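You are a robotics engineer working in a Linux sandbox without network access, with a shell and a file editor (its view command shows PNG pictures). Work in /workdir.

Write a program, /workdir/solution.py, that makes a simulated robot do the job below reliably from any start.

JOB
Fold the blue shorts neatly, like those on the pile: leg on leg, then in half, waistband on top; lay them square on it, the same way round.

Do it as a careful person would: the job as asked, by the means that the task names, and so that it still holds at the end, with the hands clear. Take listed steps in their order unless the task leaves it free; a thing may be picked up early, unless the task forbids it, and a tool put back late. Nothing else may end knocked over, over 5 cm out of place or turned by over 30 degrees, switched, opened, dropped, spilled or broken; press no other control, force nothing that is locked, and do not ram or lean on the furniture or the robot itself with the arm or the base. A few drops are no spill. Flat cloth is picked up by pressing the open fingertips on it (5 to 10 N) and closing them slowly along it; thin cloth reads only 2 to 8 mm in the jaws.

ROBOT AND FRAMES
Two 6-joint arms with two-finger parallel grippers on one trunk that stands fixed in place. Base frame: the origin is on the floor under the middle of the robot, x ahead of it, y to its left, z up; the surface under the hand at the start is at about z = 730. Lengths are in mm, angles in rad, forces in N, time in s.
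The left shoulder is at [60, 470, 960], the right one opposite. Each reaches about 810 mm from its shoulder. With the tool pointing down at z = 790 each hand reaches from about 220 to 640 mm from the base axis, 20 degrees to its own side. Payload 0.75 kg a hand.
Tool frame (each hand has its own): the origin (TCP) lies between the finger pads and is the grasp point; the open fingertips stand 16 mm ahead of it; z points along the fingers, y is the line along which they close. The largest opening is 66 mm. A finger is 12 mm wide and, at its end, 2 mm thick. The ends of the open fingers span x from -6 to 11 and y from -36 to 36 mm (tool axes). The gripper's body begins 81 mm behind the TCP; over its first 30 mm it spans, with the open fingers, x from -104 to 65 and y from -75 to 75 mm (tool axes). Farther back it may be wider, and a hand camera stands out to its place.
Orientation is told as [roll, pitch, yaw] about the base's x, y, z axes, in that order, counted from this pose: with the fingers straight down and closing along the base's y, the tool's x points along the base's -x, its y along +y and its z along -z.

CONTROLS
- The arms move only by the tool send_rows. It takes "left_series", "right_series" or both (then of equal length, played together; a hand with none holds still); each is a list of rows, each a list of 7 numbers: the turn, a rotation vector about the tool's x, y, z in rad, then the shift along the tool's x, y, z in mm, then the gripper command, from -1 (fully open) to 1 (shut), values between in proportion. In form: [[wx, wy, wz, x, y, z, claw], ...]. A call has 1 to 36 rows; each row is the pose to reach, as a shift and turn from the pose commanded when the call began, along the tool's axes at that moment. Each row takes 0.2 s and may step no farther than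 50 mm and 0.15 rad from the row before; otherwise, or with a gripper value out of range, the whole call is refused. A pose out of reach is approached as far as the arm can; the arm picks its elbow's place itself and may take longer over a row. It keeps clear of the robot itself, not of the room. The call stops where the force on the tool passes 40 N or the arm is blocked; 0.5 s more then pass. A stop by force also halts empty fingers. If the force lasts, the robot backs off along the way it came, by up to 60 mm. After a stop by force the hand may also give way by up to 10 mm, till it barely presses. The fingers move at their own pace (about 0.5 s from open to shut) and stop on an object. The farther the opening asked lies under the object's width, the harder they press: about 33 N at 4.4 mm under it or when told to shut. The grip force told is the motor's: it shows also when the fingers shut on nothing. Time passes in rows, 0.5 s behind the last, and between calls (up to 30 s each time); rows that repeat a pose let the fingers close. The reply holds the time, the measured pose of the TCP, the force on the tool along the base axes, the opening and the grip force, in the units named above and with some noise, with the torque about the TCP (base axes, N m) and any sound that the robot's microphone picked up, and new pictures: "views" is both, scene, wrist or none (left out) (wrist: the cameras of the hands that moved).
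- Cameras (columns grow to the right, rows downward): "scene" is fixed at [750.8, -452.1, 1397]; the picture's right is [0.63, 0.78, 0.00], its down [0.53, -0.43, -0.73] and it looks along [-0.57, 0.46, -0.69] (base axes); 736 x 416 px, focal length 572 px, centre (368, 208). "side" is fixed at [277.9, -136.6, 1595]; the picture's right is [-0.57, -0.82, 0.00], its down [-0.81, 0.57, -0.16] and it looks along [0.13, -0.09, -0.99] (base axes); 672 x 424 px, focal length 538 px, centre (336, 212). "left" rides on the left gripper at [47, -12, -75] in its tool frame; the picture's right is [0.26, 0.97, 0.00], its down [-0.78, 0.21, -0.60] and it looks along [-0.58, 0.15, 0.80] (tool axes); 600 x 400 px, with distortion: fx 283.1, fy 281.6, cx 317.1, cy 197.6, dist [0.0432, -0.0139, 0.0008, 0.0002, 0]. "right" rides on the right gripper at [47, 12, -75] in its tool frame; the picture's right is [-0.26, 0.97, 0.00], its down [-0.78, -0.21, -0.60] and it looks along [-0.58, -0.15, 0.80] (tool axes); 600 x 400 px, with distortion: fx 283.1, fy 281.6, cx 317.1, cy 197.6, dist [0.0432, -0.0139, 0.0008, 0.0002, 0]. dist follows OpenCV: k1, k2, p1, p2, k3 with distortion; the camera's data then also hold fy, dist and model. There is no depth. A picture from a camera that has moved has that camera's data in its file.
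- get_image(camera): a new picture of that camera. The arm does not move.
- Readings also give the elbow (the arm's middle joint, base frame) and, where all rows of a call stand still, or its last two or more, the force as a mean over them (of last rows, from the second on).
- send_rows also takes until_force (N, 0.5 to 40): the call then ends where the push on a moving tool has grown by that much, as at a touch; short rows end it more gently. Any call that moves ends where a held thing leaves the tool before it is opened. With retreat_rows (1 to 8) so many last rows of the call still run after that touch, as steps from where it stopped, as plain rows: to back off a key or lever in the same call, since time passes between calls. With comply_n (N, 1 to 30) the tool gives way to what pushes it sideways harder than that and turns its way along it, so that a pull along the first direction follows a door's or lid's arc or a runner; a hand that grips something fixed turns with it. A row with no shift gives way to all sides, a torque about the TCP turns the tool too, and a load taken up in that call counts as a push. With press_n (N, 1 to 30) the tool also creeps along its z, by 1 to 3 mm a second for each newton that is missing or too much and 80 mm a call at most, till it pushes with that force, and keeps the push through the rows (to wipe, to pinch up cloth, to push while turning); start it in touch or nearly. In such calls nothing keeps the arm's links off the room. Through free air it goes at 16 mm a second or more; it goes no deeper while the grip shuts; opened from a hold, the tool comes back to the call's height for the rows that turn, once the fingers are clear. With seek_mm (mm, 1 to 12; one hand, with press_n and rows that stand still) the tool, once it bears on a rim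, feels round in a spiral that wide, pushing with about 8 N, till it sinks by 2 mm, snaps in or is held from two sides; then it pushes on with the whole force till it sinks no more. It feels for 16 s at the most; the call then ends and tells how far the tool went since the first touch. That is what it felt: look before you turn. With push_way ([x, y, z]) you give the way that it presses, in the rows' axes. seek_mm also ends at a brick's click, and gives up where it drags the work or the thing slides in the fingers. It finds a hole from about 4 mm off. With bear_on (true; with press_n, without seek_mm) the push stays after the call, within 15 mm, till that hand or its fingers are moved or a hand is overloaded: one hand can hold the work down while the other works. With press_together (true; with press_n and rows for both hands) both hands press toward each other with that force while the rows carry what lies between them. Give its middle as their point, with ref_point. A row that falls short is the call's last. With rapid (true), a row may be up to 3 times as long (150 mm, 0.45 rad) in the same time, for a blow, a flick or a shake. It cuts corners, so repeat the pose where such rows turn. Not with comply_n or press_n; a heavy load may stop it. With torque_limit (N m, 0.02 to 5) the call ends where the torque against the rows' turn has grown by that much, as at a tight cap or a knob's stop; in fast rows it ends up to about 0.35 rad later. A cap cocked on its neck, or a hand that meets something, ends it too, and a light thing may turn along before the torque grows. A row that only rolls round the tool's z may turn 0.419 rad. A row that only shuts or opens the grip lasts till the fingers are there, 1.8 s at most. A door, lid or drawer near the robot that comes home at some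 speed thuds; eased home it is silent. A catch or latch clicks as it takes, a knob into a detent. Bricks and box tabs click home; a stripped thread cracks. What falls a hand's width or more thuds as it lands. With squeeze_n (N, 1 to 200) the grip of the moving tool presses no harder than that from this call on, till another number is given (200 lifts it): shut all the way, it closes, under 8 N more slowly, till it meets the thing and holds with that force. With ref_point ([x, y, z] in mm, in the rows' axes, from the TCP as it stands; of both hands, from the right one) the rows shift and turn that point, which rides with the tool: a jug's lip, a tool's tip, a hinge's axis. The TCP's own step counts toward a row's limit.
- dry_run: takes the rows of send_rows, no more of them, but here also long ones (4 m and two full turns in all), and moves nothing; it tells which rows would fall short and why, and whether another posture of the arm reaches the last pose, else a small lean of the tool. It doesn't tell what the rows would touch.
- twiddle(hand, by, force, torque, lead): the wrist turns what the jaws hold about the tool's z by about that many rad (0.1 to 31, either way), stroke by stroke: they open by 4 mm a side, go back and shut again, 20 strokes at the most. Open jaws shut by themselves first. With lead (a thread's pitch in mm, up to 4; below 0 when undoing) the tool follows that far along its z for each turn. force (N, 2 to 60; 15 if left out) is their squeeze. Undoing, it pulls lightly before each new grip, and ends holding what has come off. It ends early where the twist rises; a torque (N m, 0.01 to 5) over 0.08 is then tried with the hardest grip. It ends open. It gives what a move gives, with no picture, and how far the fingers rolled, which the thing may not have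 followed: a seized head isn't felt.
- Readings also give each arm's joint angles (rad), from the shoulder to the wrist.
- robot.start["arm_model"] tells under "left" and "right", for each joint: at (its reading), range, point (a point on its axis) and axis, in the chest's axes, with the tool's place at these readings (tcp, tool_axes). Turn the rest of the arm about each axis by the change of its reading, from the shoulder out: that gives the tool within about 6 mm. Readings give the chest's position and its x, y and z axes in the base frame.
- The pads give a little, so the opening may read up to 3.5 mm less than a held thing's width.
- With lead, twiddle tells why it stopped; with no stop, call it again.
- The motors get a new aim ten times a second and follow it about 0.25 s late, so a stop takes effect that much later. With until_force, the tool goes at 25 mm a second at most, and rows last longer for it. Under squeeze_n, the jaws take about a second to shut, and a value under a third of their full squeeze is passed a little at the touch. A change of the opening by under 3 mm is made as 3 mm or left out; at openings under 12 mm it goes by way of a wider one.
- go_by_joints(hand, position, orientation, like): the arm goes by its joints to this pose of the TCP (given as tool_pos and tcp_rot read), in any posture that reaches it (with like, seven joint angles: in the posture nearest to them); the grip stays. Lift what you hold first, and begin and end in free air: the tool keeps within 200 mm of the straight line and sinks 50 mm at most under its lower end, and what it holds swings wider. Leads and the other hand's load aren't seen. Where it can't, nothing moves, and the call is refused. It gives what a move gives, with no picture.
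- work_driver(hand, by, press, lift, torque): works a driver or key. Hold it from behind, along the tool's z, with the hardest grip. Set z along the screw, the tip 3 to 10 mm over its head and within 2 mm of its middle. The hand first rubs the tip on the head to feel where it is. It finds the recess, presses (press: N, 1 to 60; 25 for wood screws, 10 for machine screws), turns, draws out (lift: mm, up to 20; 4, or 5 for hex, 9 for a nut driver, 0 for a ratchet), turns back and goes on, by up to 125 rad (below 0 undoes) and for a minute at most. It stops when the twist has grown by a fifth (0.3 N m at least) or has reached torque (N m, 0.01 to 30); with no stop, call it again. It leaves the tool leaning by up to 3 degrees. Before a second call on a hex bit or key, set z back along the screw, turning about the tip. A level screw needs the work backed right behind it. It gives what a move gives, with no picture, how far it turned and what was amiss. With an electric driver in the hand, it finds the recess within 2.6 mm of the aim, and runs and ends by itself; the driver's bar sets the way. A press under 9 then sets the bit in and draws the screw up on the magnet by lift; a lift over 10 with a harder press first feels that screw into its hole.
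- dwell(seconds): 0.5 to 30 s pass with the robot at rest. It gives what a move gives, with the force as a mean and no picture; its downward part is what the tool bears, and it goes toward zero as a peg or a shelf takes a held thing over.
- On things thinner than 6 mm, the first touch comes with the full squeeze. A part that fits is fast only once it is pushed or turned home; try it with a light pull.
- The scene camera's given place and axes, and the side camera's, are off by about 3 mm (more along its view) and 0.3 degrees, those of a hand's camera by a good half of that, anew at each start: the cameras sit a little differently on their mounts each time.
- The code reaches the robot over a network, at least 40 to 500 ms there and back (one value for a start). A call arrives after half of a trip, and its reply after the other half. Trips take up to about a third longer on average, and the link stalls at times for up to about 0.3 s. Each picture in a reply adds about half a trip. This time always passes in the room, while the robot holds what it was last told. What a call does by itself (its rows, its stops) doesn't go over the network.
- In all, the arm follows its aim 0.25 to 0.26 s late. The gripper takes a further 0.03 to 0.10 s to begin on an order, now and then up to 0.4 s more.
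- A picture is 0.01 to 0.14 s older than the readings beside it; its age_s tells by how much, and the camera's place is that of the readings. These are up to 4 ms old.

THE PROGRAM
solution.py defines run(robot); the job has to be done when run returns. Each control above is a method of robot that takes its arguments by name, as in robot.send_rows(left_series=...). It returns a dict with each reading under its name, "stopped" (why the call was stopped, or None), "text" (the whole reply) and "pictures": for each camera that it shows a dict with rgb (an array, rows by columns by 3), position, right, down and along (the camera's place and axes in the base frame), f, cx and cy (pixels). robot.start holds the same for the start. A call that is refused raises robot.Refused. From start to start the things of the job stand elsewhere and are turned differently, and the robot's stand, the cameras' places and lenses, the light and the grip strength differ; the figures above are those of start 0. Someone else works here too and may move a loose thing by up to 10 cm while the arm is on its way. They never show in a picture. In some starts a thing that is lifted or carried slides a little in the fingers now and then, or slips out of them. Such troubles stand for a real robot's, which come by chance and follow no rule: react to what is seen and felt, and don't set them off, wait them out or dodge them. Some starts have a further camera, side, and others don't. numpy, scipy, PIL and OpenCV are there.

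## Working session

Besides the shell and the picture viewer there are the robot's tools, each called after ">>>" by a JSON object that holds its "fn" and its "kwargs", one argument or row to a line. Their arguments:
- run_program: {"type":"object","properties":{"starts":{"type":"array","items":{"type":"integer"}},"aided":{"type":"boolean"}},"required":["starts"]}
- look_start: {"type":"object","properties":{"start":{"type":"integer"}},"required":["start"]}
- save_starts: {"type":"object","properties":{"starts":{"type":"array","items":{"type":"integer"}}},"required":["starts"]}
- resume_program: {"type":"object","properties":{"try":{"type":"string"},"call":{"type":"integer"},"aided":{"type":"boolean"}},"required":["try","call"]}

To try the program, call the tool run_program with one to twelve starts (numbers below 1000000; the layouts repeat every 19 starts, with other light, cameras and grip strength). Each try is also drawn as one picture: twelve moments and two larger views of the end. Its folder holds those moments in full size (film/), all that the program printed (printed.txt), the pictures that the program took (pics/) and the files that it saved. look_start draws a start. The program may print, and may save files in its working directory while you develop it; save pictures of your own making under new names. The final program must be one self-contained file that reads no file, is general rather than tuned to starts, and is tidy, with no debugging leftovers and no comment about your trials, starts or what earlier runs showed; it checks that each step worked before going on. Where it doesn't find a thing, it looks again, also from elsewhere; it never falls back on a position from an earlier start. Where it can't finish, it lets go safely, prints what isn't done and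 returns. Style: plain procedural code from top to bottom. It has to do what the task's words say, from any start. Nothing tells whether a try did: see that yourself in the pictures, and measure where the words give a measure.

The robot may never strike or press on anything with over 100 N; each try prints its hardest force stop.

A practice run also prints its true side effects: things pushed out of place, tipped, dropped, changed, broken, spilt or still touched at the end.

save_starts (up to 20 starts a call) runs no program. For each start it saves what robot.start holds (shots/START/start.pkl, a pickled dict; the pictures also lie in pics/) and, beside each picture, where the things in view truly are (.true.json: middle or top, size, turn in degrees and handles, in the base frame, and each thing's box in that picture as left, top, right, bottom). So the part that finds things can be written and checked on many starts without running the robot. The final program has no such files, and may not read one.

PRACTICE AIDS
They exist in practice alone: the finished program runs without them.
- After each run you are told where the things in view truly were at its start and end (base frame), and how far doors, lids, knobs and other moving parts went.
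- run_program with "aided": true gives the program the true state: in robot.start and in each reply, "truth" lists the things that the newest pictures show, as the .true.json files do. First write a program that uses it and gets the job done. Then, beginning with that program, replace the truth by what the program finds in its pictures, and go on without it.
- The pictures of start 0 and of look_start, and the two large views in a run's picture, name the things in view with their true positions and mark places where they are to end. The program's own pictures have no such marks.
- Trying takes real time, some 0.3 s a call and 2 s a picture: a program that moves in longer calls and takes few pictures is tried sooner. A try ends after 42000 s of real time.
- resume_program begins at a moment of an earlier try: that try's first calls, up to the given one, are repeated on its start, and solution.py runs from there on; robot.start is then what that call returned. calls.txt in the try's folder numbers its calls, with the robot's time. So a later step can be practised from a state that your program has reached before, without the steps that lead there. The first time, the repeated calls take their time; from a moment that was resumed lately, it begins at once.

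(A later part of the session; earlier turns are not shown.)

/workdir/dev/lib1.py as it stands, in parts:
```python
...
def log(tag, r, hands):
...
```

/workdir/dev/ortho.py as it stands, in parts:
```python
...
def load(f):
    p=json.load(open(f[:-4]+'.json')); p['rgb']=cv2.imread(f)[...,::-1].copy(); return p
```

View /workdir/pics/s.png

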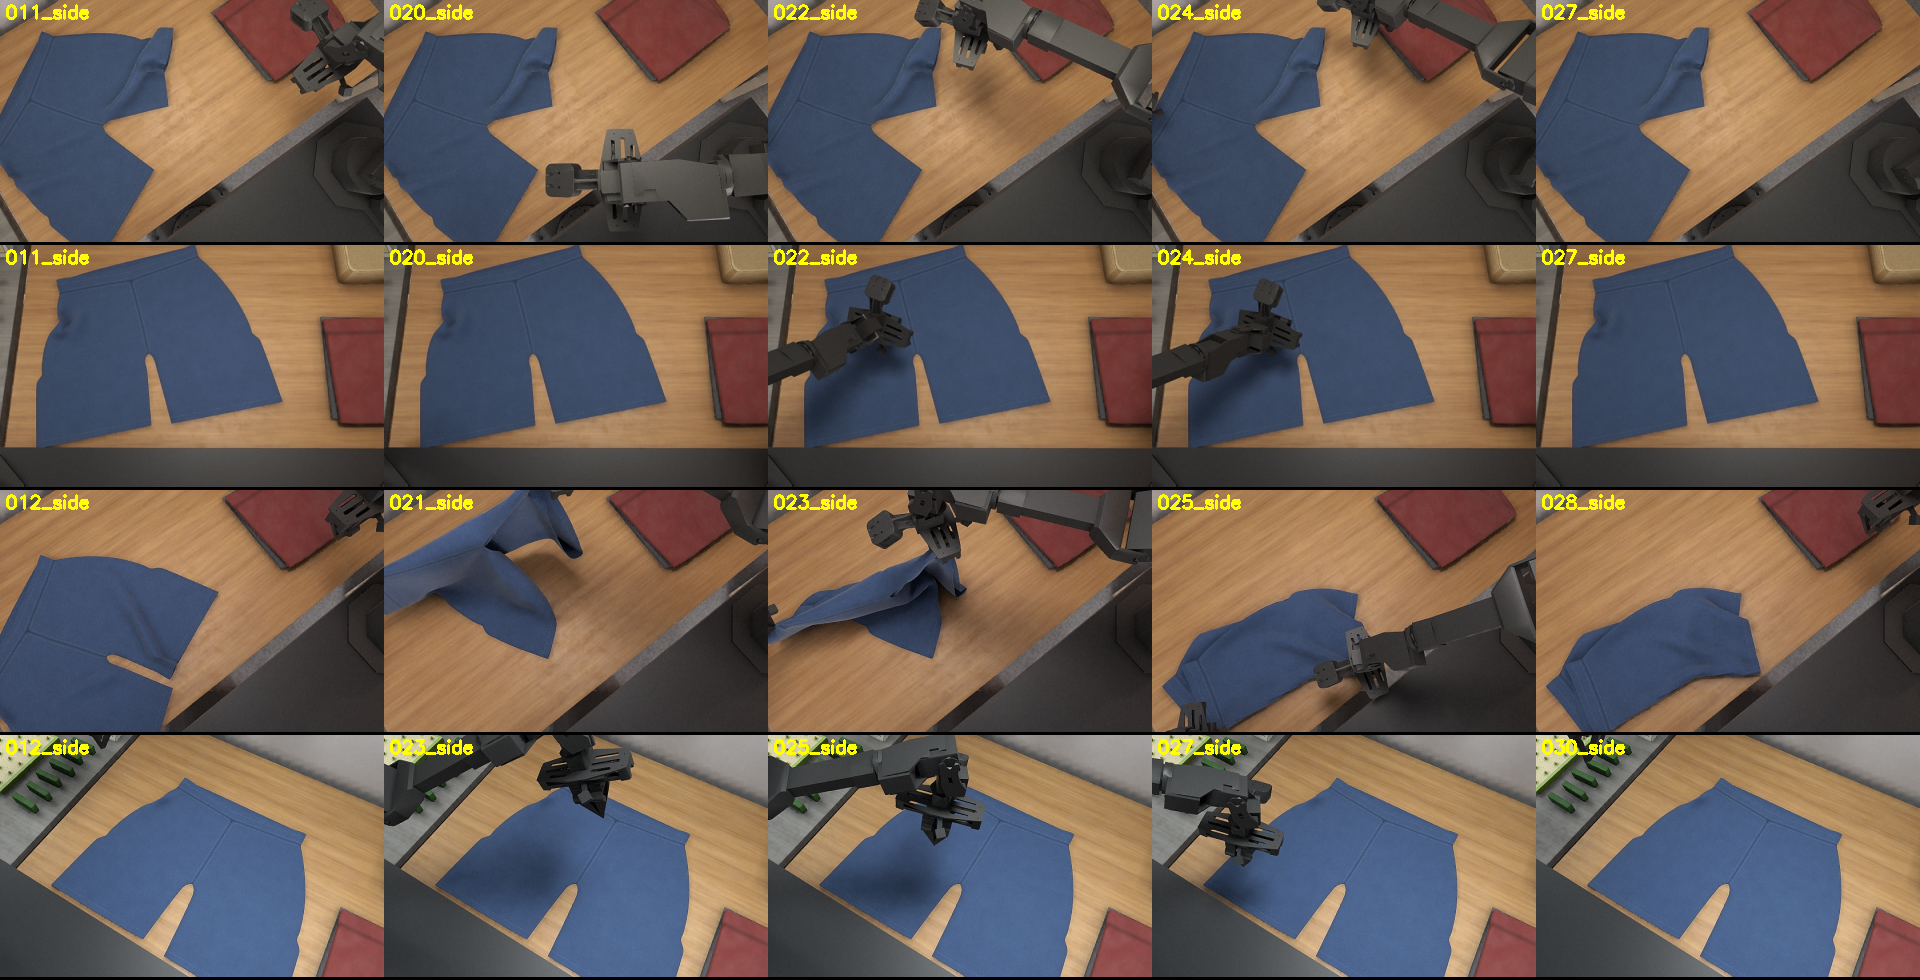

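```bash
cd /workdir; ls; ls dev; ls runs; cat dev/lib1.py; cat dev/ortho.py; cat dev/build.py
```

```text
dev
pics
runs
shots
solution.py
start0
build.py
e1.py
e2.py
e3.py
e4.py
lib0.py
lib1.py
ortho.py
sheet.py
002_start13
003_start4
004_start1
004_start4
004_start8
005_start1
005_start3
005_start4
005_start8
006_start0
006_start12
006_start4
006_start8
007_start12
007_start15
007_start4
007_start8
import time, pickle
import numpy as np
import cv2
from scipy.spatial.transform import Rotation as Rot

R0 = np.diag([-1.0, 1.0, -1.0])
SH = {"left": np.array([60.0, 470.0, 960.0]), "right": np.array([60.0, -470.0, 960.0])}
S = {"cmd": {}, "grip": {"left": -1.0, "right": -1.0}, "last": None, "n": 0, "t0": time.time()}
L, Rr = "left", "right"
def P(*a):
    with open("log.txt", "a") as f: print(*a, file=f)
def rpy_to_R(rpy): return Rot.from_euler("xyz", rpy).as_matrix() @ R0
def read(h, r=None):
    r = r or S["last"]
    R = rpy_to_R(r[h + "_tcp_rot"])
    return np.array(r[h + "_tool_pos"], float) + 16 * R[:, 2], R
def down(yaw=0.0, tilt=0.0, toward=0.0):
    ax = np.array([np.sin(toward), -np.cos(toward), 0.0])
    return Rot.from_rotvec(ax * tilt).as_matrix() @ Rot.from_euler("z", yaw).as_matrix() @ R0
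def radial(h, p): return np.arctan2(p[1] - SH[h][1], p[0] - SH[h][0])
def margin(h, p, R):
    w = p - 216 * R[:, 2] - SH[h]
    r, z = np.hypot(w[0], w[1]), w[2]
    if np.arctan2(z, r) > 0.152: return 604 - np.hypot(r, z)
    return 300 - np.hypot(r - 302.4, z - 46.3) if r > 302 else 300 - abs(z - 46.3)
def lean(h, p, yaw=0.0, level=False, m=14, t0=0.0):
    p = np.array(p, float); tw = radial(h, p)
    if level: tw = yaw if np.cos(tw - yaw) > 0 else yaw + np.pi
    best = None
    for t in np.arange(t0, 1.25, 0.01):
        R = down(yaw, t, tw); k = margin(h, p, R)
        if k > m: return R
        if best is None or k > best[0]: best = (k, R)
    P("!! unreachable", h, p, best[0])
    return best[1]
def log(tag, r, hands):
    S["last"] = r; S["n"] += 1
    s = f"[{S['n']}] {tag} t={r['t']:.1f} real={time.time()-S['t0']:.0f} stop={r.get('stopped')}"
    for h in hands:
        p, R = read(h); c = S["cmd"][h]
        s += f"\n    {h[0]} tip={p.round(0)} d={(p-c[0]).round(0)} tilt={np.degrees(np.arccos(-R[2,2])):.0f} F={r[h+'_force']} w={r[h+'_grip_width']} gf={r[h+'_gripper_force']}"
    for t in (r.get("truth") or []):
        if t.get("name") == "blue shorts":
            s += f"\n    T {np.array(t['own_corners']).astype(int).tolist()} neck {np.array(t['neck']).astype(int)} top {t['top_z']}"; break
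    ex = " | ".join(l for l in r["text"].split("\n") if not l.startswith(("left_", "right_", "chest", "t:")) and "joints allow" not in l)
    if ex: s += "\n    TEXT " + ex[:400]
    P(s)
def init(robot):
    np.set_printoptions(suppress=True)
    S["last"] = robot.start
    for h in ("left", "right"):
        S["cmd"][h] = read(h)
        w = robot.start[h + "_grip_width"]
        S["grip"][h] = 1.0 if w < 15 else max(-1.0, 1 - w / 33)
def play(robot, paths, tag="", views=None, **kw):
    n = max(len(v) for v in paths.values())
    paths = {h: list(v) + [v[-1]] * (n - len(v)) for h, v in paths.items()}
    for i in range(0, n, 36):
        a = dict(kw)
        for h, v in paths.items():
            p0, Q0 = S["cmd"][h]; p0 = p0 - 16 * Q0[:, 2]
            a[h + "_series"] = [[*map(float, Rot.from_matrix(Q0.T @ R).as_rotvec()), *map(float, Q0.T @ (p - 16 * R[:, 2] - p0)), float(np.clip(g, -1, 1))] for p, R, g in v[i:i + 36]]
        if views and i + 36 >= n: a["views"] = views
        r = robot.send_rows(**a)
        for h, v in paths.items():
            p, R, g = v[i:i + 36][-1]
            S["cmd"][h] = (np.array(p, float), R); S["grip"][h] = g
        log(tag, r, list(paths))
        if r["stopped"] or "out of reach" in r["text"]:
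            for h in paths: S["cmd"][h] = read(h)
            break
    return r
def seg(a, b, n):
    rv = Rot.from_matrix(b[1] @ a[1].T).as_rotvec()
    return [(a[0] + (b[0] - a[0]) * s, Rot.from_rotvec(rv * s).as_matrix() @ a[1], a[2] + (b[2] - a[2]) * s) for s in np.arange(1, n + 1) / n]
def nrows(a, b, step):
    return int(max(1, np.ceil(np.linalg.norm(b[0] - a[0]) / step), np.ceil(Rot.from_matrix(b[1] @ a[1].T).magnitude() / 0.14)))
def cur(h): return (*S["cmd"][h], S["grip"][h])
def goto(robot, tag="", step=45, views=None, hold=0, kw={}, **tg):
    paths = {h: [] for h in tg}; at = {h: cur(h) for h in tg}
    for k in range(max(len(v) for v in tg.values())):
        nxt = {}
        for h, v in tg.items():
            w = v[min(k, len(v) - 1)]
            nxt[h] = tuple(at[h][j] if j >= len(w) or w[j] is None else (np.array(w[j], float) if j < 2 else w[j]) for j in range(3))
        n = max(nrows(at[h], nxt[h], step) for h in tg)
        for h in tg: paths[h] += seg(at[h], nxt[h], n); at[h] = nxt[h]
    for h in tg: paths[h] += [paths[h][-1]] * hold
    return play(robot, paths, tag, views, **kw)
def snap(robot, tag=""):
    S["n"] += 1
    try: robot.get_image(camera="side")
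    except robot.Refused as e: P("refused", e)
def truth(robot, name="blue shorts"):
    return next(t for t in (S["last"].get("truth") or []) + robot.start["truth"] if t["name"] == name)
def v3(p, z): return np.array([p[0], p[1], z], float)
def dirv(a): return np.array([np.cos(a), np.sin(a)])
def G(pose, u, n):
    return pose[0] + u * dirv(pose[1]) + n * dirv(pose[1] + np.pi / 2)
def open_pose(robot):
    c = np.array(truth(robot)["own_corners"])[:, :2]
    C = (c[0] + c[1]) / 2; d = (c[2] + c[3]) / 2 - C
    return C, np.arctan2(d[1], d[0])
def pinch(robot, grips, force=7, views="both"):
    """grips: hand -> (xy, yaw, opening, shift xy)"""
    W = {}
    for h, (p, yaw, op, sh) in grips.items():
        R = lean(h, v3(p, 730), yaw, True); g = 1 - op / 33
        W[h] = [(v3(p, 800) - 40 * np.array([*R[:2, 2], 0]), R, g), (v3(p, 748), R, g)]
    goto(robot, "above", hold=1, **W)
    goto(robot, "trim", hold=1, **{h: [(S["cmd"][h][0] + np.array([1, 1, 0]) * 0.9 * (v3(grips[h][0], 0) - read(h)[0]) + [0, 0, 738 - read(h)[0][2]],)] for h in grips})
    for h, (p, yaw, op, sh) in grips.items():
        a = cur(h); way = list(map(float, a[1].T @ [0, 0, -1]))
        play(robot, {h: [a] * 4}, "press", press_n=force, push_way=way, views="wrist")
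        S["cmd"][h] = (v3(a[0], read(h)[0][2]), a[1])
        a = cur(h); b = (a[0] + v3(sh, 0), a[1], 1.0)
        rows = seg(a, b, 4) + [b] if np.linalg.norm(sh) > 8 else [b]
        play(robot, {h: rows}, "close", press_n=force, push_way=way, views=views)
        S["cmd"][h] = (v3(b[0], read(h)[0][2]), a[1])
def release(robot, hs, op=30, up=70, views=None):
    play(robot, {h: [(S["cmd"][h][0] + [0, 0, z], S["cmd"][h][1], 1 - op / 33) for z in (2, 4, 6, 20, 45, up)] for h in hs}, "open", views=views)
PARK = {"left": ([290, 440, 1000], down(0)), "right": ([290, -440, 1000], down(0))}
def park(robot, hs=("left", "right")):
    goto(robot, "park", views="both", **{h: [PARK[h]] for h in hs}); snap(robot)
def carry(robot, tag, pts, step=35, views="both", hold=0, t0=0.0):
    """pts: hand -> list of (xyz, yaw)"""
    goto(robot, tag, step=step, views=views, hold=hold, **{h: [(p, lean(h, p, y, t0=t0)) for p, y in v] for h, v in pts.items()})
def slide(robot, pose, to, at, yaws, z=745, n=8, bulge=(0, 0)):
    """at: hand -> (u, n) on the garment"""
    m0, m1 = G(pose, 240, 0), G(to, 240, 0); pts = {h: [] for h in at}
    for s in np.arange(n + 1) / n:
        a = pose[1] + s * (to[1] - pose[1]); m = m0 + s * (m1 - m0) + np.sin(np.pi * s) * np.array(bulge)
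        q = (m - 240 * dirv(a), a)
        for h in at: pts[h].append((v3(G(q, *at[h]), z), yaws[h] + a - pose[1]))
    carry(robot, "slide", pts, step=25, hold=1)
KEY = {KEYS}
def which(robot): return KEY.get(tuple(round(v) for v in robot.start["left_tool_pos"]), -1)
import numpy as np, cv2
def project(p, P):
    d = P - np.asarray(p['position'])
    z = d@np.asarray(p['along']); x = d@np.asarray(p['right'])/z; y = d@np.asarray(p['down'])/z
    if 'dist' in p:
        k1,k2,p1,p2,k3 = p['dist']; r2=x*x+y*y
        s=1+k1*r2+k2*r2**2+k3*r2**3
        bad = r2>2.5
        x,y = x*s+2*p1*x*y+p2*(r2+2*x*x), y*s+p1*(r2+2*y*y)+2*p2*x*y
        z=np.where(bad,-1,z)
    u=p['cx']+p['f']*x; v=p['cy']+p.get('fy',p['f'])*y
    return np.where(z>0,u,-1e4),np.where(z>0,v,-1e4)
def ortho(p, z, xr=(100,850), yr=(-900,500), s=1.0, rgb=None):
    xs=np.arange(xr[1],xr[0],-s); ys=np.arange(yr[1],yr[0],-s)
    X,Y=np.meshgrid(xs,ys,indexing='ij')
    u,v=project(p,np.stack([X,Y,np.full_like(X,z)],-1))
    return cv2.remap(p['rgb'] if rgb is None else rgb,u.astype('f4'),v.astype('f4'),cv2.INTER_CUBIC)
def grid(im,xr,yr,s,step=50):
    im=im.copy()
    for x in range(int(np.ceil(xr[0]/step)*step),int(xr[1])+1,step):
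        r=int(round((xr[1]-x)/s)); im[r:r+1,::4]=(255,255,0); cv2.putText(im,str(x),(2,r-2),0,0.4,(255,255,0),1)
    for y in range(int(np.ceil(yr[0]/step)*step),int(yr[1])+1,step):
        c=int(round((yr[1]-y)/s)); im[::4,c:c+1]=(255,255,0); cv2.putText(im,str(y),(c+2,12),0,0.4,(255,255,0),1)
    return im
import json
def load(f):
    p=json.load(open(f[:-4]+'.json')); p['rgb']=cv2.imread(f)[...,::-1].copy(); return p
import sys, pickle
K={tuple(round(v) for v in pickle.load(open(f'/workdir/shots/{i}/start.pkl','rb'))['left_tool_pos']):i for i in range(19)}
s=''.join(open(f).read() for f in sys.argv[1:]).replace('{KEYS}',repr(K))
open('/workdir/solution.py','w').write(s); compile(s,'s','exec')
```

```bash
cd /workdir; cat dev/e3.py; cat dev/e4.py; ls runs/007_start4/pics; cat dev/sheet.py
```

```text
def run(robot):
    init(robot); k = which(robot)
    pose = open_pose(robot); xt = 210 if pose[0][0] > 230 else 160; yl = pose[0][1] + 440
    if k in (0, 4):   # plan L
        to = (np.array([xt + 238.0, -134 + (yl - 330) * 0.53]), np.radians(45))
        at = {L: (370, 225), Rr: (50, -150)}; yaws = {L: -0.45, Rr: 0.0}
        pinch(robot, {L: (G(pose, *at[L]), yaws[L], 50, (0, 0)), Rr: (G(pose, *at[Rr]), yaws[Rr], 50, (0, 0))}, 8)
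        slide(robot, pose, to, at, yaws, bulge=(30, 30))
        release(robot, [L, Rr]); park(robot)
        c = np.array(truth(robot)["own_corners"])[:, :2]; pose = open_pose(robot); u = dirv(pose[1]); n = dirv(pose[1] + np.pi / 2)
        H = c[0] + 24 * u - 18 * n; W = c[3] - 22 * u - 16 * n
        pinch(robot, {L: (W, pose[1] - 0.3, 50, -20 * n), Rr: (H, pose[1], 50, -20 * n)}, 7)
        f = (np.array([xt + 70.0, -90 + (yl - 330) * 0.8]), np.radians(60)); a = f[1]
        H = read(Rr)[0]; W = read(L)[0]
        carry(robot, "up", {L: [(W + [0, 0, 30], pose[1] - 0.3), (v3(G(f, 458, 150), 800), a - 0.5), (v3(G(f, 458, 85), 870), a - 0.5)],
                            Rr: [(H + [5, 0, 50], pose[1]), (H + [5, 0, 190], a), (v3(G(f, 24, 45), 1010), a)]}, step=25, hold=2); snap(robot)
        c = np.array(truth(robot)["own_corners"])[:, :2]; d = c[2] - c[1]; a = np.arctan2(d[1], d[0]) - np.arctan2(119, 480)
        f = (c[1] + 317 * dirv(a + np.pi / 2), a); P("fold pose", f)
        def st(s, z): return {L: (v3(G(f, 458, -172 * s), 735 + 165 * (1 - s) + z), a - 0.6), Rr: (v3(G(f, 24, -292 * s), 735 + 285 * (1 - s) + z), a)}
        for tag, ss in (("over", [(0, 0), (0.4, 20)]), ("land", [(0.8, 25), (1, 18)])):
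            carry(robot, tag, {h: [st(*s)[h] for s in ss] for h in (L, Rr)}, step=25, hold=2); snap(robot)
        release(robot, [L, Rr], 40); park(robot)
    else:   # plan C
        to = (np.array([xt + 90.0, pose[0][1] + 20]), np.radians(38))
        at = {L: (370, 225), Rr: (35, -58)}; yaws = {L: -0.45, Rr: 0.0}
        pinch(robot, {L: (G(pose, *at[L]), yaws[L], 50, (0, 0)), Rr: (G(pose, *at[Rr]), yaws[Rr], 40, (0, 0))}, 8)
        slide(robot, pose, to, at, yaws, bulge=(0, 0))
        a = to[1]
        carry(robot, "join", {Rr: [(v3(G(to, 35, -58 + 55), 748), a)]}, step=15, hold=1)
        release(robot, [L, Rr]); park(robot)
        T = truth(robot); c = np.array(T["own_corners"])[:, :2]; d = c[3] - c[2]; a = np.arctan2(d[1], d[0]) - np.pi / 2; u = dirv(a); n = dirv(a + np.pi / 2)
        W = np.array(T["neck"][:2]) - 22 * u; H = (c[0] + c[1]) / 2 + 25 * u
        pinch(robot, {L: (W, a, 50, (0, 0)), Rr: (H, a, 66, (0, 0))}, 10)
        W = read(L)[0]; H = read(Rr)[0]; D = np.linalg.norm(W - H) - 3
        def st(m, b, zw, zh):
            e = np.sqrt(D ** 2 - (zw - zh) ** 2) / 2 * dirv(b)
            return {L: (v3(m + e, 735 + zw), b - 0.3), Rr: (v3(m - e, 735 + zh), b)}
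        m = (W + H)[:2] / 2; b = np.radians(75); nb = dirv(b + np.pi / 2); m1 = np.array([610.0, 0])
        for tag, ss in (("up", [(m, a, 100, 130), (m + [30, 0], a + 0.2, 250, 330), (m1, b, 250, 330)]), ("touch", [(m1 + 20 * nb, b, 200, 285), (m1 + 90 * nb, b, 170, 240)]), ("lay", [(m1 + 220 * nb, b, 85, 115), (m1 + 340 * nb, b, 12, 12)])):
            carry(robot, tag, {h: [st(*s)[h] for s in ss] for h in (L, Rr)}, step=30, hold=2); snap(robot)
        release(robot, [L, Rr], 40); park(robot)
def run(robot):
    init(robot); D = []
    poses = [([300, 400, 1100], -0.6, -0.2), ([300, 300, 1150], -0.9, 0.15), ([350, 200, 1100], 0.0, 0.0), ([450, 200, 1100], -1.4, 0.3), ([500, 250, 1050], -2.2, 0.0),
             ([330, 180, 950], -0.3, 0.0), ([560, 200, 900], 0.3, 0.1), ([600, 170, 830], 0.0, 0.4), ([330, 260, 830], 0.9, 0.0), ([330, 260, 830], -0.9, 0.0), ([300, 400, 1100], -0.6, -0.2)]
    for p, yaw, t in poses:
        pl = np.array(p, float); pr = pl * [1, -1, 1]
        r = goto(robot, "look", views="wrist", hold=2, left=[(pl, down(yaw, t, radial(L, pl)))], right=[(pr, down(-yaw, t, radial(Rr, pr)))])
        D.append(r)
    goto(robot, "away", left=[([250, 560, 1050], down(0))], right=[([250, -700, 1050], down(0))])
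    D.append(robot.get_image(camera="scene")); D.append(robot.get_image(camera="side"))
    P(D[-1].keys(), D[-1]["text"])
    pickle.dump((robot.start, D), open("data.pkl", "wb"))
    if which(robot) == 4:
        goto(robot, "m", right=[([400, -150, 900], down(0))])
        p0, Q0 = S["cmd"][Rr]; p0 = p0 - 16 * Q0[:, 2]
        for yaw in (0, 0.6, 1.2, 1.57, 2.4, 3.0):
            for t in (0, 0.25, 0.5):
                R = down(yaw, t, np.pi)
                rows = [[*map(float, Rot.from_matrix(Q0.T @ R).as_rotvec()), *map(float, Q0.T @ (np.array([x, -150, 730.0]) - 16 * R[:, 2] - p0)), -1.0] for x in range(330, 150, -10)]
                P(yaw, t, robot.dry_run(right_series=rows)["text"][:330])
000_left.json
000_left.png
000_right.json
000_right.png
000_scene.json
000_scene.png
000_side.json
000_side.png
001_left.json
001_left.png
001_right.json
001_right.png
002_left.json
002_left.png
002_right.json
002_right.png
004_left.json
004_left.png
004_right.json
004_right.png
005_left.json
005_left.png
005_right.json
005_right.png
007_left.json
007_left.png
007_right.json
007_right.png
008_left.json
008_left.png
008_right.json
008_right.png
010_left.json
010_left.png
010_right.json
010_right.png
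011_left.json
011_left.png
011_right.json
011_right.png
013_left.json
013_left.png
013_right.json
013_right.png
014_left.json
014_left.png
014_right.json
014_right.png
016_left.json
016_left.png
016_right.json
016_right.png
019_scene.json
019_scene.png
020_side.json
020_side.png
import sys, cv2, numpy as np, os
out=sys.argv[1]; cols=int(sys.argv[2]); W=int(sys.argv[3]); ims=[]
for f in sys.argv[4:]:
    im=cv2.imread(f)
    H=int(W*0.64); s=min(W/im.shape[1],H/im.shape[0])
    im=cv2.resize(im,None,fx=s,fy=s,interpolation=cv2.INTER_AREA if s<1 else cv2.INTER_CUBIC)
    c=np.zeros((H,W,3),'u1'); c[:im.shape[0],:im.shape[1]]=im[:H,:W]
    cv2.putText(c,os.path.basename(f)[:-4],(5,18),0,0.6,(0,255,255),2); ims.append(c)
while len(ims)%cols: ims.append(np.zeros_like(ims[0]))
cv2.imwrite(out,np.vstack([np.hstack(ims[k:k+cols]) for k in range(0,len(ims),cols)]))
```

```bash
cd /workdir; python dev/sheet.py pics/s.png 4 450 $(ls runs/007_start8/pics/*_left.png | head -12) $(ls runs/007_start8/pics/*_right.png | head -12); cat runs/006_start12/log.txt | head -120
```

```text
[1] above t=2.9 real=6 stop=None
    l tip=[609. 160. 750.] d=[-2. -4.  2.] tilt=13 F=[-12.7, 6.5, 2.6] w=51.9 gf=0.0
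    r tip=[ 278. -116.  754.] d=[3. 2. 6.] tilt=1 F=[2.1, 2.0, 2.4] w=39.7 gf=0.1
    T [[240, 257, 736], [240, -377, 736], [720, -258, 737], [719, 135, 740]] neck [720 -60 732] top 748.0
[2] trim t=3.9 real=11 stop=None
    l tip=[611. 163. 738.] d=[-1. -4.  2.] tilt=14 F=[-12.2, 5.0, 2.8] w=51.9 gf=0.0
    r tip=[ 276. -117.  738.] d=[4. 3. 7.] tilt=1 F=[1.1, 1.9, 2.5] w=39.7 gf=0.1
    T [[240, 257, 736], [240, -377, 736], [720, -258, 736], [719, 135, 740]] neck [720 -60 732] top 748.0
[3] press t=5.4 real=29 stop=None
    l tip=[614. 161. 733.] d=[ 2. -6. -3.] tilt=14 F=[-13.3, 7.5, 7.0] w=51.9 gf=0.2
    T [[242, 258, 734], [240, -377, 735], [720, -259, 736], [719, 135, 740]] neck [720 -60 732] top 748.0
[4] close t=7.3 real=62 stop=None
    l tip=[616. 160. 733.] d=[ 4. -7. -0.] tilt=15 F=[-5.0, 1.8, 8.4] w=2.3 gf=33.0
    T [[252, 266, 733], [248, -364, 735], [725, -245, 736], [719, 149, 739]] neck [724 -47 732] top 750.0
[5] press t=8.9 real=83 stop=None
    r tip=[ 276. -118.  731.] d=[ 3.  3. -1.] tilt=1 F=[-1.5, -3.8, 16.0] w=40.1 gf=0.9
    T [[252, 266, 733], [247, -363, 735], [725, -245, 736], [719, 149, 739]] neck [724 -47 732] top 750.0
[6] close t=11.2 real=124 stop=None
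    r tip=[ 276. -118.  730.] d=[ 3.  2. -0.] tilt=1 F=[-2.4, -3.8, 12.9] w=5.1 gf=23.0
    T [[253, 267, 733], [238, -345, 734], [722, -246, 736], [720, 148, 739]] neck [725 -47 732] top 749.0
[7] slide t=15.6 real=196 stop=None
    l tip=[460. 355. 733.] d=[  7. -10. -12.] tilt=1 F=[8.4, -5.4, 4.7] w=2.3 gf=32.6
    r tip=[361. -65. 737.] d=[-2. -1. -8.] tilt=0 F=[-6.6, -8.3, 2.8] w=4.8 gf=21.9
    T [[194, 230, 633], [431, -277, 734], [770, 71, 740], [558, 398, 735]] neck [670 234 732] top 754.0
[8] join t=17.5 real=230 stop=None
    r tip=[331. -23. 739.] d=[ 2. -2. -9.] tilt=0 F=[-4.9, -9.3, 2.2] w=4.8 gf=20.9
    T [[194, 229, 633], [392, -244, 735], [769, 71, 742], [558, 399, 734]] neck [670 234 732] top 758.0
[9] open t=19.5 real=257 stop=None
    l tip=[447. 362. 788.] d=[ -6.  -3. -27.] tilt=2 F=[-1.5, 0.5, -4.4] w=30.2 gf=0.1
    r tip=[325. -29. 786.] d=[ -4.  -8. -32.] tilt=2 F=[-1.1, -1.9, -3.2] w=29.6 gf=0.0
    T [[195, 229, 632], [392, -245, 733], [769, 71, 741], [558, 398, 735]] neck [670 234 732] top 758.0
[10] park t=22.4 real=268 stop=None
    l tip=[294. 438. 981.] d=[  4.  -2. -19.] tilt=1 F=[4.8, -1.1, 0.2] w=30.2 gf=0.1
    r tip=[ 285. -440.  984.] d=[ -5.   0. -16.] tilt=1 F=[0.3, 0.2, -4.9] w=29.6 gf=0.0
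    T [[195, 229, 632], [392, -245, 733], [769, 71, 741], [558, 398, 735]] neck [670 234 732] top 758.0
!! unreachable left [651.51430451 222.07192126 730.        ] 6.3925390414494245
[12] above t=26.9 real=286 stop=None
    l tip=[653. 216. 739.] d=[ 2. -6. -9.] tilt=42 F=[-7.3, 4.1, 6.1] w=49.2 gf=0.0
    r tip=[316.   2. 740.] d=[ 1. -3. -8.] tilt=1 F=[-3.4, -7.5, 2.3] w=65.7 gf=0.0
    T [[194, 230, 633], [392, -245, 733], [771, 69, 738], [565, 399, 735]] neck [676 234 732] top 757.0
[13] trim t=27.9 real=297 stop=None
    l tip=[654. 217. 739.] d=[  4. -11.  -8.] tilt=42 F=[9.6, -9.2, 7.0] w=49.0 gf=0.0
    r tip=[315.   6. 738.] d=[ 2. -3. -8.] tilt=0 F=[-5.8, -10.7, 1.7] w=65.7 gf=0.1
    T [[193, 230, 633], [392, -245, 733], [772, 68, 738], [566, 399, 735]] neck [677 234 732] top 757.0
[14] press t=29.4 real=313 stop=None
    l tip=[655. 216. 739.] d=[  5. -11.  -7.] tilt=42 F=[-8.0, 1.6, 11.7] w=49.2 gf=0.0
    T [[193, 230, 633], [392, -245, 733], [772, 68, 738], [566, 399, 735]] neck [677 234 732] top 757.0
[15] close t=31.7 real=341 stop=None
    l tip=[659. 218. 739.] d=[ 9. -9. -0.] tilt=43 F=[-12.7, 6.3, 14.2] w=3.2 gf=32.7
    T [[188, 240, 643], [393, -245, 733], [774, 68, 737], [584, 386, 736]] neck [683 227 738] top 755.0
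[16] press t=33.4 real=369 stop=None
    r tip=[317.   8. 730.] d=[  3.  -0. -15.] tilt=1 F=[-5.1, -10.9, 11.1] w=65.7 gf=0.4
    T [[188, 240, 644], [393, -245, 733], [774, 68, 737], [584, 386, 736]] neck [683 227 738] top 754.0
[17] close t=39.2 real=465 stop=None
    r tip=[320.  11. 730.] d=[ 7.  2. -0.] tilt=1 F=[-3.6, -8.3, 13.2] w=3.6 gf=13.6
    T [[188, 240, 644], [364, -208, 745], [770, 65, 741], [584, 386, 736]] neck [683 227 738] top 760.0
[18] up t=44.6 real=555 stop=None
    l tip=[660. 185. 958.] d=[  0.  -2. -27.] tilt=31 F=[-12.2, 4.7, -3.7] w=3.0 gf=33.2
    r tip=[ 558. -186. 1051.] d=[ -2.   1. -14.] tilt=19 F=[-12.1, -6.7, -8.3] w=3.4 gf=12.2
    T [[339, -25, 732], [464, -237, 853], [691, 144, 784], [664, 222, 776]] neck [679 198 949] top 1075.0
[20] touch t=47.1 real=591 stop=None
    l tip=[576. 208. 885.] d=[  2.  -3. -20.] tilt=3 F=[-4.5, 2.3, -1.4] w=2.9 gf=32.9
    r tip=[ 473. -166.  945.] d=[ -0.  -2. -30.] tilt=2 F=[10.8, 8.4, 1.7] w=3.4 gf=12.6
    T [[339, -26, 732], [431, -209, 731], [660, 166, 740], [655, 235, 737]] neck [588 225 873] top 975.0
[22] lay t=50.8 real=644 stop=None
    l tip=[349. 270. 738.] d=[17. -9. -9.] tilt=3 F=[9.1, -3.4, 14.3] w=2.7 gf=33.2
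    r tip=[ 246. -102.  749.] d=[16.  0.  2.] tilt=1 F=[1.1, 2.0, 2.4] w=3.4 gf=12.9
    T [[300, -29, 731], [408, -214, 732], [524, 244, 758], [515, 309, 740]] neck [352 289 738] top 780.0
    TEXT right hand out of reach, approached as far as the arm can: row 13 (row 13: the arm would meet the robot's body; short by 15.0 mm and 0.0 rad)
[24] open t=53.1 real=678 stop=None
    l tip=[332. 278. 788.] d=[ -1.  -0. -29.] tilt=1 F=[0.5, -1.6, -4.3] w=39.7 gf=0.1
    r tip=[ 240. -113.  800.] d=[  9. -10. -17.] tilt=2 F=[-0.7, -2.1, -3.7] w=40.5 gf=0.1
    T [[300, -29, 731], [409, -214, 732], [527, 243, 754], [515, 309, 740]] neck [348 289 744] top 766.0
[25] park t=55.7 real=685 stop=None
    l tip=[289. 438. 972.] d=[ -1.  -2. -28.] tilt=1 F=[-0.5, 0.1, -4.8] w=39.7 gf=0.0
    r tip=[ 297. -440.  988.] d=[  7.  -0. -12.] tilt=1 F=[0.5, 0.1, -5.5] w=40.5 gf=0.0
    T [[300, -29, 731], [409, -214, 732], [527, 243, 754], [515, 309, 740]] neck [348 289 744] top 766.0
```

View /workdir/pics/s.png

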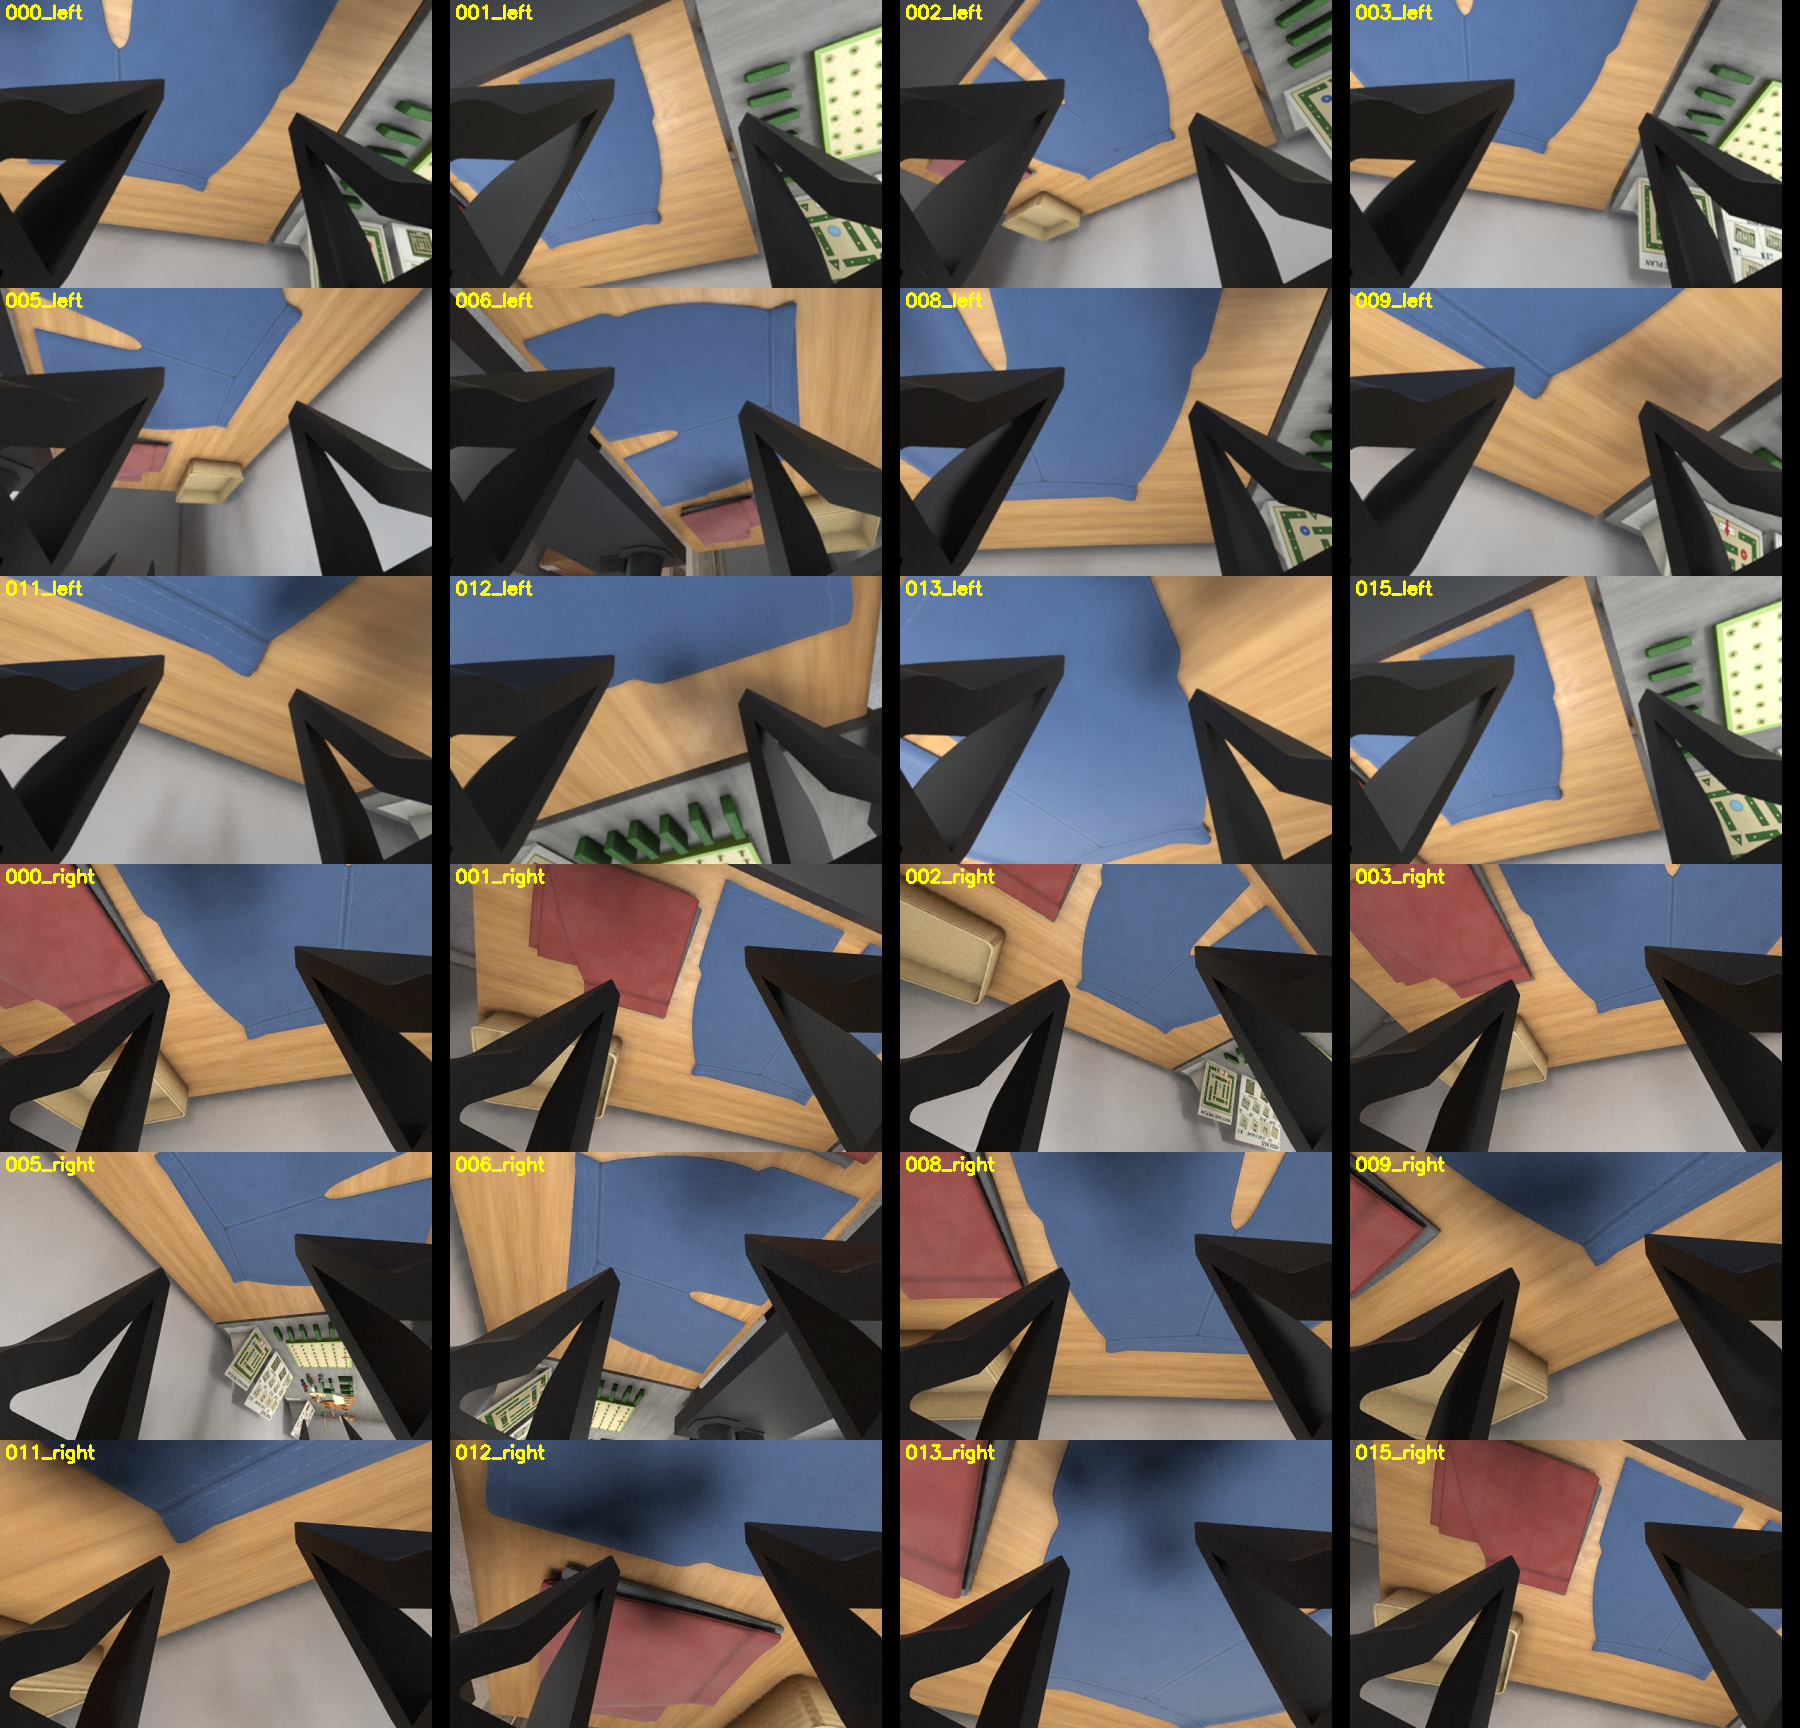

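View /workdir/start0/pics/000_side.png

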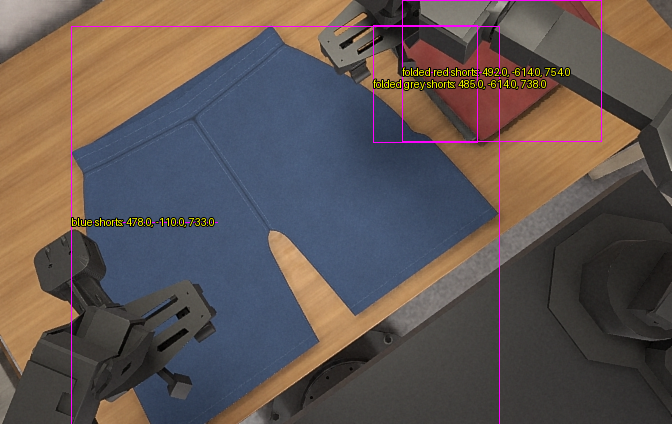

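View /workdir/start0/pics/000_scene.png

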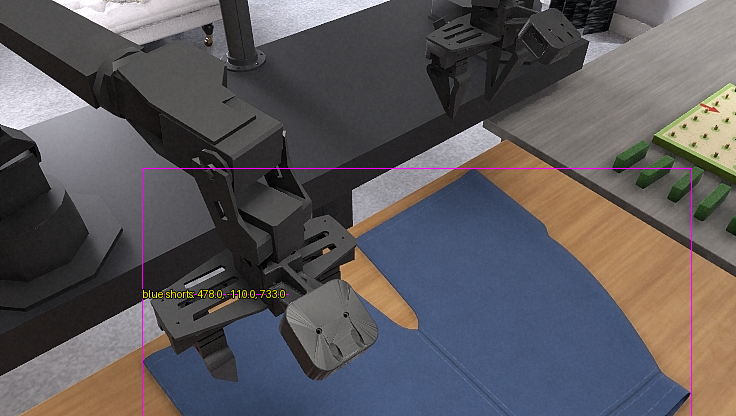

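```bash
cd /workdir; cat > dev/col.py <<'E'
import pickle, numpy as np, cv2, json
tiles=[]
for i in range(19):
    s=pickle.load(open(f'shots/{i}/start.pkl','rb'))
    row=[]
    for c in ('scene','side','left','right'):
        im=cv2.GaussianBlur(s['pictures'][c]['rgb'].astype('f4'),(0,0),1.0)+4
        l=np.log(im); a=l[...,2]-l[...,0]; b=l[...,1]-(l[...,0]+l[...,2])/2
        ok=im.max(2)>35
        H,_,_=np.histogram2d(b[ok],a[ok],bins=(60,150),range=((-.6,.4),(-1.25,1.25)))
        t=cv2.applyColorMap(np.clip(np.log1p(H)*30,0,255).astype('u1'),cv2.COLORMAP_JET)
        t[:,75]=255; t[36,::3]=255; t[:,105][::3]=255;t[:,45][::3]=255; t[0]=0; t[:,0]=0
        row.append(t)
    tiles.append(np.hstack(row))
tiles.append(np.zeros_like(tiles[0]))
im=np.hstack([np.vstack(tiles[:10]),np.vstack(tiles[10:])])
cv2.imwrite('pics/s.png',cv2.resize(im,None,fx=1.4,fy=1.4))
print(s.keys(), s['pictures']['left'].keys())
E
python dev/col.py; ls runs/006_start12/pics | tr '\n' ' '
```

```text
dict_keys(['stopped', 'text', 't', 'left_tool_pos', 'left_tcp_rot', 'left_force', 'left_torque', 'left_grip_width', 'left_gripper_force', 'left_joint angles', 'left_elbow', 'right_tool_pos', 'right_tcp_rot', 'right_force', 'right_torque', 'right_grip_width', 'right_gripper_force', 'right_joint angles', 'right_elbow', 'chest position', 'chest axes', 'pictures', 'arm_model']) dict_keys(['position', 'right', 'down', 'along', 'f', 'cx', 'cy', 'fy', 'dist', 'model', 'age_s', 'rgb'])
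000_left.json 000_left.png 000_right.json 000_right.png 000_scene.json 000_scene.png 000_side.json 000_side.png 003_left.json 003_left.png 005_left.json 005_left.png 005_scene.json 005_scene.png 006_right.json 006_right.png 007_right.json 007_right.png 007_scene.json 007_scene.png 008_left.json 008_left.png 008_right.json 008_right.png 008_scene.json 008_scene.png 009_right.json 009_right.png 009_scene.json 009_scene.png 011_left.json 011_left.png 011_right.json 011_right.png 011_scene.json 011_scene.png 012_side.json 012_side.png 016_left.json 016_left.png 017_left.json 017_left.png 017_scene.json 017_scene.png 018_right.json 018_right.png 019_right.json 019_right.png 019_scene.json 019_scene.png 020_left.json 020_left.png 020_right.json 020_right.png 020_scene.json 020_scene.png 021_side.json 021_side.png 022_left.json 022_left.png 022_right.json 022_right.png 022_scene.json 022_scene.png 023_side.json 023_side.png 024_left.json 024_left.png 024_right.json 024_right.png 024_scene.json 024_scene.png 025_side.json 025_side.png 027_left.json 027_left.png 027_right.json 027_right.png 027_scene.json 027_scene.png 028_side.json 028_side.png 
```

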